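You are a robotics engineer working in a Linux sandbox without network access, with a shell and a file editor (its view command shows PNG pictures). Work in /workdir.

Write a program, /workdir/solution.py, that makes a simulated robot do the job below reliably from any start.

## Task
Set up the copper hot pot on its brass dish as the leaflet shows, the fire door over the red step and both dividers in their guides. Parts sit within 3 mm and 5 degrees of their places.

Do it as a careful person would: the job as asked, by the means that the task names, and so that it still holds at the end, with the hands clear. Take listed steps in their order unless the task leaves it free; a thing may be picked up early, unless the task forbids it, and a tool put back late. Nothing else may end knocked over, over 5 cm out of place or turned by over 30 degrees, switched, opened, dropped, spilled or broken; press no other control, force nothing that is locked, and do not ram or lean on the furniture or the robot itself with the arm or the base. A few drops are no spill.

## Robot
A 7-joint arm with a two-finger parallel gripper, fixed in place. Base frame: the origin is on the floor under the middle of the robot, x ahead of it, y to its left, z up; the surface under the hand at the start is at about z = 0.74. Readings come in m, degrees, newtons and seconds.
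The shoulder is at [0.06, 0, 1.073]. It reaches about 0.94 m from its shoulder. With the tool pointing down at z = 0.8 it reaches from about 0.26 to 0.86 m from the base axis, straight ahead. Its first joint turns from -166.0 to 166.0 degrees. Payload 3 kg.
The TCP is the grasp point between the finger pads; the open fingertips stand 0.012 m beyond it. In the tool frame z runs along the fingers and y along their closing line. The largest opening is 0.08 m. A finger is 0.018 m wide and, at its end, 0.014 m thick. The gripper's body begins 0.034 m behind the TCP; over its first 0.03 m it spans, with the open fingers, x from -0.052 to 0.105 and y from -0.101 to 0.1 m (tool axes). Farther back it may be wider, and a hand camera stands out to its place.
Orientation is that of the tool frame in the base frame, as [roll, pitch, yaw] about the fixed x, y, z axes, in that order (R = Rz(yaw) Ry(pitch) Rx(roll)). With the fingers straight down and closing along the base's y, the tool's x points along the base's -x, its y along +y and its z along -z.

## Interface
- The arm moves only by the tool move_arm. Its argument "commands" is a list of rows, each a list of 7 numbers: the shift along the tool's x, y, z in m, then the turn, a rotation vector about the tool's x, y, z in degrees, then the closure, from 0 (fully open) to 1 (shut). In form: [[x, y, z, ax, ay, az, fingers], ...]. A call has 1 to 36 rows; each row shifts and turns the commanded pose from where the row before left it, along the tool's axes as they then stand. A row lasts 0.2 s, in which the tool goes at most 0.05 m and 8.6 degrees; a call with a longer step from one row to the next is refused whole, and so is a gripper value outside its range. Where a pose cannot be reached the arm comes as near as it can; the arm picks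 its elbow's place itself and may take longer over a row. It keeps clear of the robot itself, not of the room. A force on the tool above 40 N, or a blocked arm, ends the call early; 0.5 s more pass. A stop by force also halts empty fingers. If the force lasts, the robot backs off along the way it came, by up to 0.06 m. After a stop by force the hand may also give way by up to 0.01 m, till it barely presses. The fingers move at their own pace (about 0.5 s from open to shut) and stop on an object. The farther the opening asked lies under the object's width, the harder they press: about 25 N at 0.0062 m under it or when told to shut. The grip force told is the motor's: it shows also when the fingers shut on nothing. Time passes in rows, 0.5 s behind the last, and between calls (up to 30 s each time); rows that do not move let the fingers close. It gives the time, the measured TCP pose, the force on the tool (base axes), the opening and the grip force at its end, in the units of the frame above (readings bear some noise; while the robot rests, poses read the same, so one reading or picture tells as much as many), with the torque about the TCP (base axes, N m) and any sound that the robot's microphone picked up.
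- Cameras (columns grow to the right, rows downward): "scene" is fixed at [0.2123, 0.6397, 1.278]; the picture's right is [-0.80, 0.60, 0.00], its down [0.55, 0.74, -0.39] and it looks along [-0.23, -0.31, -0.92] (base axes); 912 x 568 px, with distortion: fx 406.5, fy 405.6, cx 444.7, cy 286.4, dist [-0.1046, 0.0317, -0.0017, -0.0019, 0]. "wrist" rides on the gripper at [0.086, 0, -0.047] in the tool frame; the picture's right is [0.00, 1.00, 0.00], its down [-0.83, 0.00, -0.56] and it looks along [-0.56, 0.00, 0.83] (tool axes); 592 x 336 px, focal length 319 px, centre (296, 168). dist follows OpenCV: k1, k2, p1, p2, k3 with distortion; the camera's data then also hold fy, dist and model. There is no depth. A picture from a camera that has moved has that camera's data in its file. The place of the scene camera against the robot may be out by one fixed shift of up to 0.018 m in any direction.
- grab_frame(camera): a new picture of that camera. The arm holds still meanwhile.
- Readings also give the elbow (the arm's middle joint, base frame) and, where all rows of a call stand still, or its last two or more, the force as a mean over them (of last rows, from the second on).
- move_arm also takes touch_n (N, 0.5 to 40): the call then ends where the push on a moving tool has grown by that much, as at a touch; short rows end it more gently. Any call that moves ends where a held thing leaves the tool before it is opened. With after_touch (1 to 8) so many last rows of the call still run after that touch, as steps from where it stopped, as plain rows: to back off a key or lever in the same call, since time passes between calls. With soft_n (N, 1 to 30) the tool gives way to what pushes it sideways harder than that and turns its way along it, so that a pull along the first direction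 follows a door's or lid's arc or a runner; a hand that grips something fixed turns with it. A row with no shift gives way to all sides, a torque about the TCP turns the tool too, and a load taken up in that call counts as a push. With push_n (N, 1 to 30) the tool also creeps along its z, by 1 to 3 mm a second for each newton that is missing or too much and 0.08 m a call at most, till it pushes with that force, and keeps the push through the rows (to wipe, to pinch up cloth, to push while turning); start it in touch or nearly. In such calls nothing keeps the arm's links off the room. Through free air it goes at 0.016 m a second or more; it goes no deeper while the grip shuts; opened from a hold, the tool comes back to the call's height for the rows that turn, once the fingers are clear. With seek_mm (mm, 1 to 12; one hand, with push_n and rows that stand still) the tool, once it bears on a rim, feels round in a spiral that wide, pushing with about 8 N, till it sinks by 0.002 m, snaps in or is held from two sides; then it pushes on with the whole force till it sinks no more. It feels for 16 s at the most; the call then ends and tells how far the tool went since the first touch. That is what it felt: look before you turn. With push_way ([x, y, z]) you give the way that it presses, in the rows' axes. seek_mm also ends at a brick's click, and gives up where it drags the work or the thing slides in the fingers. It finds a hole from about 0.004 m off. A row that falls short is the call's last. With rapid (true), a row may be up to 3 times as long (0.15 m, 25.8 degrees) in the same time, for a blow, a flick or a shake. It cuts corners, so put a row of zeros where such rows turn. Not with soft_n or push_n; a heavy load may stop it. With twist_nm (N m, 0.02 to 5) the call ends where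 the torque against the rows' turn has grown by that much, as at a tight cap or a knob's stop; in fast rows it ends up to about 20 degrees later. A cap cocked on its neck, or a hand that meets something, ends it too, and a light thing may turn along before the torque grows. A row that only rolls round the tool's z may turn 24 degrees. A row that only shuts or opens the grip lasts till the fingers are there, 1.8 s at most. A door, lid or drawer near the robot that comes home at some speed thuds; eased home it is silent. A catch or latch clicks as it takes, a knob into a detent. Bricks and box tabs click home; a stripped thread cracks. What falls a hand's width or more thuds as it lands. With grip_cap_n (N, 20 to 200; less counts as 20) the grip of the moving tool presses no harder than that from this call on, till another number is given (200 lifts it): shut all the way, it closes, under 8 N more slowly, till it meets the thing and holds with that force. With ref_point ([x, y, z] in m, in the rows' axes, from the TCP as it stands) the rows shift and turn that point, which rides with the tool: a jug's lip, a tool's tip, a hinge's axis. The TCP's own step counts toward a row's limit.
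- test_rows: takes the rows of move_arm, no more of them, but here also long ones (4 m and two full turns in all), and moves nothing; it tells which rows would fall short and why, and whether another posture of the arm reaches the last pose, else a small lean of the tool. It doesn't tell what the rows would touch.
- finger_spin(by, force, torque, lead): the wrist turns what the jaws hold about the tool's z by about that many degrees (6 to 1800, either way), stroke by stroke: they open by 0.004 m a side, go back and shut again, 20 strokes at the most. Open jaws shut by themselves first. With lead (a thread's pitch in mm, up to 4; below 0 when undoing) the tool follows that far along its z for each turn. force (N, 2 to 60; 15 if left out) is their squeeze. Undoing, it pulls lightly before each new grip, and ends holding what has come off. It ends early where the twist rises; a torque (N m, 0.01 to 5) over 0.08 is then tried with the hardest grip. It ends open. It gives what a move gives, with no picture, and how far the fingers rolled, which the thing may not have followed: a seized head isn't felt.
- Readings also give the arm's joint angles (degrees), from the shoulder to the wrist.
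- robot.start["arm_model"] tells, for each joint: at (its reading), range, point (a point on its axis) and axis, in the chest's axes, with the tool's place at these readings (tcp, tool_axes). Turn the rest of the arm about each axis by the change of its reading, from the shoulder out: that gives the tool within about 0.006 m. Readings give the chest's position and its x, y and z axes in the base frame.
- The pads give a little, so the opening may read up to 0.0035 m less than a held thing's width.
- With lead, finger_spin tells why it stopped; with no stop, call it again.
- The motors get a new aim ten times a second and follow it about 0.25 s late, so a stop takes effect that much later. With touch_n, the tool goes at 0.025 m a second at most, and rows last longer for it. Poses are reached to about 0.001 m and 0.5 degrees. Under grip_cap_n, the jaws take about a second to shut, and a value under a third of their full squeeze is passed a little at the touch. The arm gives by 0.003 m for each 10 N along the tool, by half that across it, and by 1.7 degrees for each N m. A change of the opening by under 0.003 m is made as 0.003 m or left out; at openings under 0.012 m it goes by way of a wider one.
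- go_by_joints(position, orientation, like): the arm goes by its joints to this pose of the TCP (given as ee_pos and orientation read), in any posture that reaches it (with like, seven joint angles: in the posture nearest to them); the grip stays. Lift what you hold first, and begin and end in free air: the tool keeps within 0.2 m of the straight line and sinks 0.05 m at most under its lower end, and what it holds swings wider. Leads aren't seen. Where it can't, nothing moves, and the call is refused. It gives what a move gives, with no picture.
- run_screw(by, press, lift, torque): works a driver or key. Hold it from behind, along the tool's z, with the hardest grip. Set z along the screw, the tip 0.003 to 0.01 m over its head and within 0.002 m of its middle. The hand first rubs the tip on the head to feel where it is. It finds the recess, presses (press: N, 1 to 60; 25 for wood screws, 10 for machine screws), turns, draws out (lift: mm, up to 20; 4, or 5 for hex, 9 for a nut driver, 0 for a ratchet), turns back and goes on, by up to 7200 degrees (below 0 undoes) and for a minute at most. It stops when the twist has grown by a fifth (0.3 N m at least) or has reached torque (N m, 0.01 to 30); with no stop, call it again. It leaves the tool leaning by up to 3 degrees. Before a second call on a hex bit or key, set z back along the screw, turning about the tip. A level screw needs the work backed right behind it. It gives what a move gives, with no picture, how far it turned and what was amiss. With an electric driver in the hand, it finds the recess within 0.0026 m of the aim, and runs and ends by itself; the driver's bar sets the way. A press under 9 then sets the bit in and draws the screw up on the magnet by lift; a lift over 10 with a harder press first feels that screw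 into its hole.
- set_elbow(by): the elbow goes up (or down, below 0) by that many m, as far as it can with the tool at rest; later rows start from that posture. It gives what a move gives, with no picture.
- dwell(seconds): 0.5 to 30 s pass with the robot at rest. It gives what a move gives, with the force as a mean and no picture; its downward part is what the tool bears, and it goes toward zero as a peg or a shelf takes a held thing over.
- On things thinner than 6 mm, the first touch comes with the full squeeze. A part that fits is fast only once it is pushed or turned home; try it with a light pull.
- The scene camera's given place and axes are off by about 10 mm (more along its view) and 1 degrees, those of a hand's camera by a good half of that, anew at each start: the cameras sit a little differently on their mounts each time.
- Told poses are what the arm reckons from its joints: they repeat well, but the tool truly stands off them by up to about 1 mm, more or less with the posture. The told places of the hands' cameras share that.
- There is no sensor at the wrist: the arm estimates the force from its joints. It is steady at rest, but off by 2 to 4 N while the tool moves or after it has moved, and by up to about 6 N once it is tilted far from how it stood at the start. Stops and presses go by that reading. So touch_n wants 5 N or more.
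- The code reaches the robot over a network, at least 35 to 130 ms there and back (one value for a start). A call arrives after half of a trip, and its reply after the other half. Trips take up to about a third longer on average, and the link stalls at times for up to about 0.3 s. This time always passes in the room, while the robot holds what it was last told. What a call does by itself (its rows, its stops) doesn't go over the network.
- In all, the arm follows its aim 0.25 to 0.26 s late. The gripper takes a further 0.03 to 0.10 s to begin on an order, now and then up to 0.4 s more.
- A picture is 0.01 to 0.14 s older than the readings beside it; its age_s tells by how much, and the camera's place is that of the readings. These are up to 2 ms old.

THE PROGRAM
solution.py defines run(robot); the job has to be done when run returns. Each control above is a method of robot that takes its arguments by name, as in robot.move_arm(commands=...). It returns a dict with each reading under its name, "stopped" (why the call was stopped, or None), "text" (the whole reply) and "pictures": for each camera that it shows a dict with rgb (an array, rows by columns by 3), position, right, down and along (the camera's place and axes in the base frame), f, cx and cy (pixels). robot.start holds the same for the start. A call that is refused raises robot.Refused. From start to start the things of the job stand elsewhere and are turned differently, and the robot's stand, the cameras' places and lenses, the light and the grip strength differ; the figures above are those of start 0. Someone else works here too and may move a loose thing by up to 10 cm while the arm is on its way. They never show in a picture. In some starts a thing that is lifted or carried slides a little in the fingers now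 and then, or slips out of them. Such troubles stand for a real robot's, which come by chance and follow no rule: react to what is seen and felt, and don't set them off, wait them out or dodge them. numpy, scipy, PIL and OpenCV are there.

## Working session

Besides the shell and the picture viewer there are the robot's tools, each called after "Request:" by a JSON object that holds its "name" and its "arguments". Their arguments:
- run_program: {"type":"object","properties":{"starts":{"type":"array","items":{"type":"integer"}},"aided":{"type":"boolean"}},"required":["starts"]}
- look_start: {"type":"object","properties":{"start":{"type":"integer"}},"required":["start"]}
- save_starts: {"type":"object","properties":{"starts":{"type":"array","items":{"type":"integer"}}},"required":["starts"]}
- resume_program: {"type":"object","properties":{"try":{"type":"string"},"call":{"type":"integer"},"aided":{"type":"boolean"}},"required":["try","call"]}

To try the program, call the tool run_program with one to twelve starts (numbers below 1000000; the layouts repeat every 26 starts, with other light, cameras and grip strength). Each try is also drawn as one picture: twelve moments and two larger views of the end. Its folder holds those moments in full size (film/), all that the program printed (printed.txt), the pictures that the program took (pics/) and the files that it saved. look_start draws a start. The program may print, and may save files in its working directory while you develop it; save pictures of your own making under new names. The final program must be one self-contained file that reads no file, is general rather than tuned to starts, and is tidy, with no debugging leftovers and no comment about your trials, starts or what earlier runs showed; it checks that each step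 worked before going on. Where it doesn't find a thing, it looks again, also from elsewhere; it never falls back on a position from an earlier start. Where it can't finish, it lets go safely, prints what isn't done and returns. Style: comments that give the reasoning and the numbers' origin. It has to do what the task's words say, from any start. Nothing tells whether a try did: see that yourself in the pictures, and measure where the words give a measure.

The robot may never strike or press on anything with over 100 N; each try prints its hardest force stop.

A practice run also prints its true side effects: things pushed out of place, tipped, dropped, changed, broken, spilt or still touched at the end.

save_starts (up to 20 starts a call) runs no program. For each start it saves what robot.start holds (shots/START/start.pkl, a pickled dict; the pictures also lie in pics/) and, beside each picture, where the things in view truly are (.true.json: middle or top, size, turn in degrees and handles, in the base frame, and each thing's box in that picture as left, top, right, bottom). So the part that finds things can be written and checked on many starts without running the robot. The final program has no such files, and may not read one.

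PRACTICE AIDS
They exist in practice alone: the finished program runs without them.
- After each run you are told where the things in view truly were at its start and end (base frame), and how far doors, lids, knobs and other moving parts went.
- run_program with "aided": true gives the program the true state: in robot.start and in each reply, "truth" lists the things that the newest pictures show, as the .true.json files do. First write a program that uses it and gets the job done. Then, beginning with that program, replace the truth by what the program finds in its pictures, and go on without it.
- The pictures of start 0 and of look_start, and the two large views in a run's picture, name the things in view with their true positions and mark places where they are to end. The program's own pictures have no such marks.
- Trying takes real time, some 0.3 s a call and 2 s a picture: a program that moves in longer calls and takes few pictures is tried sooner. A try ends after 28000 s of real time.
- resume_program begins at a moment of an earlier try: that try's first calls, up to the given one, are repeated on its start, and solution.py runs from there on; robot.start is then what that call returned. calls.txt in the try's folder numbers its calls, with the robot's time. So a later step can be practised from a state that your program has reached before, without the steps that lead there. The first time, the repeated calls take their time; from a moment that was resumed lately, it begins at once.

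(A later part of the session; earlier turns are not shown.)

```bash
cd /workdir && cat dev/tail.py dev/drops.py dev/off.py dev/o1b.py dev/o6.py dev/o7.py dev/o8.py dev/m.py; ls runs | tail -30
```

```text
# ======== practice harness (not part of the final program) ========
import pickle, time, traceback, inspect, sys, io
np.set_printoptions(precision=1, suppress=True, linewidth=200)
LOG=[]; TRUTH={}; EVENTS=[]; JOB=[]
class Proxy:
    def __init__(s,r): s.r=r; s.start=r.start; s.Refused=r.Refused; s.t=0; s.n=0
    def __getattr__(s,k):
        f=getattr(s.r,k)
        def g(**a):
            o=f(**a); s.n+=1
            s.t=o.get('time',s.t)
            if k=='move_arm':
                EVENTS.append((s.n,s.t,o['ee_pos'],o['grip_width'],o['stopped'],o['contact_force'],o['joint angles'],len(a['commands']),inspect.stack()[3].function,o['text'][-200:]))
                if o['stopped'] and 'as much as was asked' not in o['stopped']: print('   [call %d t=%.0f] STOP %s at %s'%(s.n,s.t,o['stopped'][:70],o['ee_pos']))
            if k=='grab_frame':
                s.last=o
            return o
        return g
def _truth(name,near):
    c=[t for t in LOG[-1]['truth'] if t['name']==name]
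    return min(c,key=lambda t:np.linalg.norm(np.array(t['centre'])-near)) if c else None
def cmp(tag,shape,pose,m=None):
    if pose is None: print('  ',tag,shape.name,'NONE'); return
    mid=pose(shape.middle); t=_truth(shape.name,mid)
    o='   %-8s %-13s'%(tag,shape.name)
    o+=' err %s tilt %.1f/%d'%((mid-t['centre'])*1000,pose.tilt,t['tilt']) if t else ' at %s tilt %.1f'%(mid*1000,pose.tilt)
    if shape.period: o+=' yaw %.1f/%s'%(pose.yaw,t and t['yaw'])
    if m: o+=' e%.2f c%.2f s%.2f'%(m.edges,m.colour,m.seen)
    print(o)
def hook(name,cls=Job):
    def deco(fn):
        old=getattr(cls,name)
        setattr(cls,name,lambda self,*a,**k: fn(self,lambda: old(self,*a,**k),*a,**k))
    return deco
@hook('picture')
def _(job,call):
    v=call(); o=job.robot.last; T=job.table; JOB[:]=[job]
    st=[f.function for f in inspect.stack() if f.function in Job.__dict__ and f.function not in('picture','look','work')]
    LOG.append(dict(name=st[0] if st else '',part=getattr(job,'now',''),pic=o['pictures']['wrist'],w=job.arm.width,truth=o.get('truth',[]),slip=(job.optics.slip.p,job.optics.slip.R),wood=job.optics.wood,call=job.robot.n,
        parts=[(p.name,p.pose and (p.pose.p,p.pose.R),p.placed) for p in T.parts],load=job.load and (job.load.name,job.hold.p,job.hold.R),board=T.board and (T.board.p,T.board.R)))
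    return v
@hook('calibrate')
def _(job,call):
    call(); cmp('calib',DISH,job.table.dish.pose); print('   slip',job.optics.slip.p*1000,Rotation.from_matrix(job.optics.slip.R).as_rotvec(degrees=True),'wood',np.round(job.optics.wood,2).tolist())
@hook('survey')
def _(job,call,views):
    call(); T=job.table; miss=[p.name for p in T.parts if not p.pose]
    print('   survey pic %d board'%len(LOG),T.board.p*1000,round(T.board.yaw,1))
    if miss: print('survey misses',miss)
    for p in T.parts:
        if p.pose and not p.placed: cmp('survey',p.shape,p.pose)
@hook('fit_in')
def _(job,call,part):
    job.now=part.name; print('== %s  call %d pic %d t=%.0f'%(part.name,job.robot.n,len(LOG),job.robot.t)); return call()
@hook('locate')
def _(job,call,part):
    v=call(); cmp('locate',part.shape,part.pose,(job.table.aim(v,part),Match(part.shape,part.pose,v))[1])
    if part.base:
        off=part.place().local(part.middle)-part.shape.middle
        if np.linalg.norm(off)<.02: print('   off place' if part.seated() else 'NOT SEATED '+part.name,off*1000,'tilt %.1f'%part.pose.tilt,'rel dish',job.table.dish.pose.local(part.pose.p)*1000)
    return v
@hook('seek')
def _(job,call,part):
    print('seek %s, call %d pic %d'%(part.name,job.robot.n,len(LOG))); call(); cmp('seek',part.shape,part.pose)
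@hook('feel',Arm)
def _(arm,call,goal,*a):
    s=call(); who=inspect.stack()[2].function
    if a[1]<10 or s>.002: print('   feel %s: short %.1f lean %.0f bearing %.0f'%(who,s*1000,angle_between(arm.tool.axis,-UP),split(arm.tool)[1]),arm.reading['contact_force']); return s
@hook('way_in',Table)
def _(T,call,*a):
    w=call()
    if w and inspect.stack()[2].function=='put_in': print('   fall %.0f'%(w[1]*1000))
    return w
@hook('put_down')
def _(job,call,spots):
    print('put_down %s, call %d'%(job.load.name,job.robot.n)); call()
@hook('make_room')
def _(job,call,part):
    print('make_room %s, call %d pic %d'%(part.name,job.robot.n,len(LOG))); call()
@hook('pick_up')
def _(job,call,part,grip,views):
    t=part.pose*grip.tool; print('   grip width %.0f part lean %.0f world lean %.0f room %.1f'%(grip.width*1000,angle_between(grip.tool.axis,-UP),angle_between(t.axis,-UP),1000*job.table.hand_room(t,grip.opening,part))); call()
#DROPS
class Tee:
    def __init__(s): s.old=sys.stdout; s.buf=io.StringIO()
    def write(s,x): s.buf.write(x)
    def flush(s): pass
_run=run
def run(robot):
    t=time.process_time(); p=Proxy(robot); sys.stdout=Tee()
    try: _run(p)
    except Exception: print(traceback.format_exc())
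    pickle.dump(LOG,open('log.pkl','wb')); pickle.dump(EVENTS,open('events.pkl','wb'))
    txt=sys.stdout.buf.getvalue(); sys.stdout=sys.stdout.old; open('full.txt','w').write(txt)
    print('\n'.join([l[:150] for l in txt.split('\n') if l and (not l.startswith(('  ','==','survey')) or 'STOP' in l or 'File' in l)][:24]))
    print('cpu %.0f s, %d pictures'%(time.process_time()-t,len(LOG)))
# practice only: let go of parts in mid-carry, to exercise the recovery
DROP={'fuel holder':.4,'fuel block':.4,'burner ring':.4,'fire stand':.3,'copper pot':.2,'broth divider':.25,'ring lid':.3,'flue pipe':.5,'damper cap':.5}
RNG=[]; DONE=set()
_send=Arm.send
def send(arm,rows,**o):
    job=JOB and JOB[0]
    if job and job.load and arm.held and not o and inspect.stack()[2].function=='travel' and job.load not in DONE:
        if not RNG: RNG.append(np.random.default_rng(int(abs(LOG[0]['pic']['rgb'].astype(int).sum()))))
        DONE.add(job.load)
        if RNG[0].random()<DROP[job.load.name]:
            k=int(RNG[0].integers(1,len(rows))); _send(arm,rows[:k]); arm.held=None
            _send(arm,[[0.]*6+[0.]]) if job.load.shape is not STAND and job.load.shape is not DIVIDER else _send(arm,[[0.]*6+[.7]])
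            print('DROP %s at row %d/%d, foot %.0f mm up, %.0f mm from dish'%(job.load.name,k,len(rows),1000*((arm.tool*job.hold).p[2]-job.table.top),1000*np.linalg.norm((arm.tool.p-job.table.dish.middle)[:2])))
            raise Slipped('it slipped out of the fingers')
    return _send(arm,rows,**o)
Arm.send=send
import pickle,sys,time,glob,os
os.environ['OMP_NUM_THREADS']='1';os.environ['OPENBLAS_NUM_THREADS']='1'
for f in sorted(glob.glob('/workdir/src/[a-z]_*.py')): exec(compile(open(f).read(),f,'exec'))
cv2.setNumThreads(1)
np.set_printoptions(precision=1,suppress=True,linewidth=200)
SH={s.name:s for s in (DISH,HOLDER,BLOCK,BURNER,STAND,POT,DIVIDER,LID,FLUE,CAP)}
class Fake:
    start=dict(ee_pos=[.4,.4,1],orientation=[180,0,180],grip_width=.08)
def load(d):
    L=pickle.load(open(d+'/log.pkl','rb'))
    if len(L[-1]['wood'])==2:
        w=max(View(l['pic'],l['w'],Optics()).wood_tint() for l in L if l['name']=='calibrate')[1]
        for l in L: l['wood']=w
    return L
def job_at(l,poses=True):
    j=Job(Fake()); j.optics.slip=Pose(*l['slip']); j.optics.wood=l['wood']; j.table.board=Pose(*l['board']); j.parts=j.table.parts; j.dish=j.table.dish
    for p,(n,pose,placed) in zip(j.parts,l['parts']):
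        if pose is not None and (poses or p is j.dish): p.pose=Pose(*pose); p.placed=placed
    j.table.racks=[j.table.board*r for r in RACKS]
    if l["load"]: j.load=next(p for p in j.parts if p.name==l['load'][0] and not p.pose); j.grip=Grip(Pose(*l["load"][1:]).inverse(),0.04)
    return j
def view_of(j,l):
    v=View(l['pic'],l['w'],j.optics); v.blockers=[(p.shape,p.pose) for p in j.parts if p.placed]; v.load=[(j.load.shape,v.tool*j.hold)] if j.load else []; return v
def truth(ls,name,near):
    c=[t for l in ls for t in l['truth'] if t['name']==name]
    return min(c,key=lambda t:np.linalg.norm(np.array(t['centre'])-near)) if c else None
def draw(view,items,sc=2,crop=None,keyed=True):
    im=cv2.resize(view.rgb[...,::-1].astype(np.uint8),None,fx=sc,fy=sc,interpolation=cv2.INTER_CUBIC if sc>=1 else cv2.INTER_AREA)
    for shape,pose in items:
        _,px,_=view.trace(shape,pose,keyed)
        for u in px: cv2.circle(im,tuple(int(round(x)) for x in (u+.5)*sc-.5),1 if sc>1.5 else 0,(0,255,0) if view.open[view.cells(u)] else (0,0,255),-1)
    if crop:
        c=(view.project(items[0][1](items[0][0].middle))*sc).astype(int); im=cv2.getRectSubPix(im,(crop,crop),(float(np.clip(c[0],0,im.shape[1])),float(np.clip(c[1],0,im.shape[0]-crop/2))))
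    return im
def sheet(ims,cols,f='/tmp/a.png'):
    ims=list(ims)
    while len(ims)%cols: ims.append(ims[0]*0)
    cv2.imwrite(f,np.vstack([np.hstack(ims[i:i+cols]) for i in range(0,len(ims),cols)]))
RUNS=sorted(glob.glob('/workdir/runs/01[12]_start*'))
# offline survey + look poses
exec(open('/workdir/dev/off.py').read())
runs=sorted(glob.glob('/workdir/runs/01[1-8]_start*'))
if len(sys.argv)>1: runs=runs[int(sys.argv[1])::2]
for d in runs:
    L=load(d); ls=[l for l in L if l['name']=='overview'][:3]
    j=job_at(ls[-1],False); T=j.table; t0=time.time()
    vs=[View(l['pic'],l['w'],j.optics) for l in ls]
    starts=[T.board*upright((0,0,0),a) for a in (0,-2,2,-5,5)]
    T.board=search(BOARD,vs,starts,cloud(.11,.004),.004,FLAT).pose
    T.racks=[T.board*r for r in RACKS]; j.survey(vs); o=d[-11:]
    for p in T.parts[1:]:
        if not p.pose: o+=' MISSING '+p.name; continue
        t=truth(ls,p.name,p.middle); e=np.linalg.norm(p.middle-t['centre'])*1000
        T.aim(vs,p); m=Match(p.shape,p.pose,vs); o+=' %.0f'%m.score if m.score<60 and e<12 else ''; o+='(%s)'%p.name[-5:] if m.score<60 else ''
        if e>12 or abs(p.pose.tilt-t['tilt'])>8: o+=' | %s err %.0f tilt %.0f/%d'%(p.name,e,p.pose.tilt,t['tilt'])
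    print(o,'%.0fs'%(time.time()-t0),flush=True)
# offline planning through the whole job on each layout
exec(open('/workdir/dev/off.py').read())
runs={int(d.split('start')[1])%26:d for d in sorted(glob.glob('/workdir/runs/01[1-3]_start*'))}
keys=sorted(runs)
if len(sys.argv)>1: keys=keys[int(sys.argv[1])::2]
os.makedirs('/workdir/dev/cache',exist_ok=True)
def layout(k):
    f='/workdir/dev/cache/%d.pkl'%k
    if not os.path.exists(f):
        L=load(runs[k]); ls=[l for l in L if l['name']=='overview'][:3]
        j=job_at(ls[-1],False); T=j.table; vs=[View(l['pic'],l['w'],j.optics) for l in ls]
        T.board=search(BOARD,vs,[T.board],cloud(.02,.004),.004,FLAT).pose; j.survey(vs)
        pickle.dump(((T.board.p,T.board.R),[(p.pose.p,p.pose.R) for p in T.parts]),open(f,'wb'))
    b,ps=pickle.load(open(f,'rb')); T=Table(); T.board=Pose(*b)
    for p,q in zip(T.parts,ps): p.pose=Pose(*q)
    for p,r in zip([p for p in T.parts if p.shape is DIVIDER],RACKS): p.pose=T.board*r
    T.dish.placed=True; T.racks=[T.board*r for r in RACKS]
    return T
if __name__=='__main__':
  for k in keys:
    T=layout(k); o='%2d'%k; t0=time.time()
    for p in T.parts[1:]:
        g=T.choose_grip(p,p.grips(),lambda h:T.way_in(p,h))
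        if not g:
            sp=T.free_spots(p,p.middle); g=T.choose_grip(p,p.grips()+p.rescue_grips(),lambda h:T.way_down(p,h,sp)); o+=' [%s %s]'%(p.name,'regrip' if g else 'STUCK'); p.pose=p.place()
        else:
            goal,short=T.way_in(p,g); o+=' %s %.0f°/%.0f/%.0f'%(p.name[-4:],angle_between((p.pose*g.tool).axis,-UP),short*1000,1000*T.hand_room(p.pose*g.tool,g.opening,p)); p.pose=goal
        p.placed=True
    print(o,'%.0fs'%(time.time()-t0),flush=True)
exec(open('/workdir/dev/off.py').read())
def trial(run,ids,name,near,true):
    L=load('/workdir/runs/'+run)
    l=L[ids[0]]; j=job_at(l); T=j.table
    part=next(p for p in T.parts if p.name==name); part.pose=None; part.last=np.array(near if near is not None else true)
    vs=[view_of(j,L[i]) for i in ids]
    old=T.fit
    def fit(*a):
        m=old(*a); print('    ',(m.pose(part.shape.middle)-true)*1000,'tilt %.0f score %.0f e %.2f c %.2f n %d seen %.2f worth %.1f cov %.0f'%(m.pose.tilt,m.score,m.edges,m.colour,m.count,m.seen,m.score*(m.edges-CHANCE),T.covered(part,m.pose,vs)),m.believable,T.possible(part,m.pose)); return m
    T.fit=fit
    print(run,ids,near); t=time.time(); r=T.spot(part,vs,None if near is None else np.array(near)); print('  %.0fs'%(time.time()-t))
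if __name__=='__main__':
  F=np.array([-0.098, 0.583, 0.773])
  trial('018_start159',(78,79),'flue pipe',[.2,.55,.752],F)
  trial('018_start159',(82,83),'flue pipe',[.258,.588,.9],F)
  trial('018_start159',(86,87),'flue pipe',[.258,.67,.9],F)
  trial('018_start176',(85,86),'flue pipe',[.48,.54,.93],np.array([0.48, 0.549, 0.932]))
  trial('017_start150',(13,14),'fuel holder',[.3,.51,.752],np.array([0.277,0.538,0.777]))
exec(open('/workdir/dev/off.py').read())
for d in sorted(glob.glob('/workdir/runs/'+sys.argv[1]+'_start*')):
    L=load(d); o=''
    for i,l in enumerate(L):
        if not l.get('load'): continue
        n=l['load'][0]; v=View(l['pic'],l['w'],Optics())
        t=truth([l],n,v.tool.p)
        if not t: continue
        dq=(np.array(t['centre'])-(v.tool*Pose(*l['load'][1:]))(SH[n].middle))*1000
        o+=' | %s %s %d°'%(n[-5:],np.round(dq).astype(int),t['tilt'])
    print(d[-12:],o)
# m.py cols scale run:ids run:ids ...
import pickle,cv2,numpy as np,sys,glob
cols=int(sys.argv[1]); sc=float(sys.argv[2]); ims=[]
for a in sys.argv[3:]:
    r,ids=a.split(':'); d=sorted(glob.glob('/workdir/runs/*start'+r))[-1] if '_' not in r else '/workdir/runs/'+r
    log=pickle.load(open(d+'/log.pkl','rb'))
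    for i in map(int,ids.split(',')):
        e=log[i]; im=cv2.resize(e['pic']['rgb'][...,::-1],None,fx=sc,fy=sc,interpolation=cv2.INTER_AREA if sc<1 else cv2.INTER_CUBIC).copy()
        cv2.putText(im,'%s:%d %s'%(r,i,e['name']),(3,14),0,.5,(0,0,255)); ims.append(im)
while len(ims)%cols: ims.append(ims[0]*0)
cv2.imwrite('/tmp/a.png',np.vstack([np.hstack(ims[i:i+cols]) for i in range(0,len(ims),cols)]))
012_start40
012_start41
012_start42
012_start43
012_start44
012_start45
012_start47
012_start48
012_start49
012_start50
012_start51
013_start39
013_start46
014_start62
014_start65
014_start70
015_start62
015_start70
015_start72
015_start98
016_start107
016_start124
017_start133
017_start150
018_start159
018_start176
019_start160
019_start161
019_start165
019_start166
```

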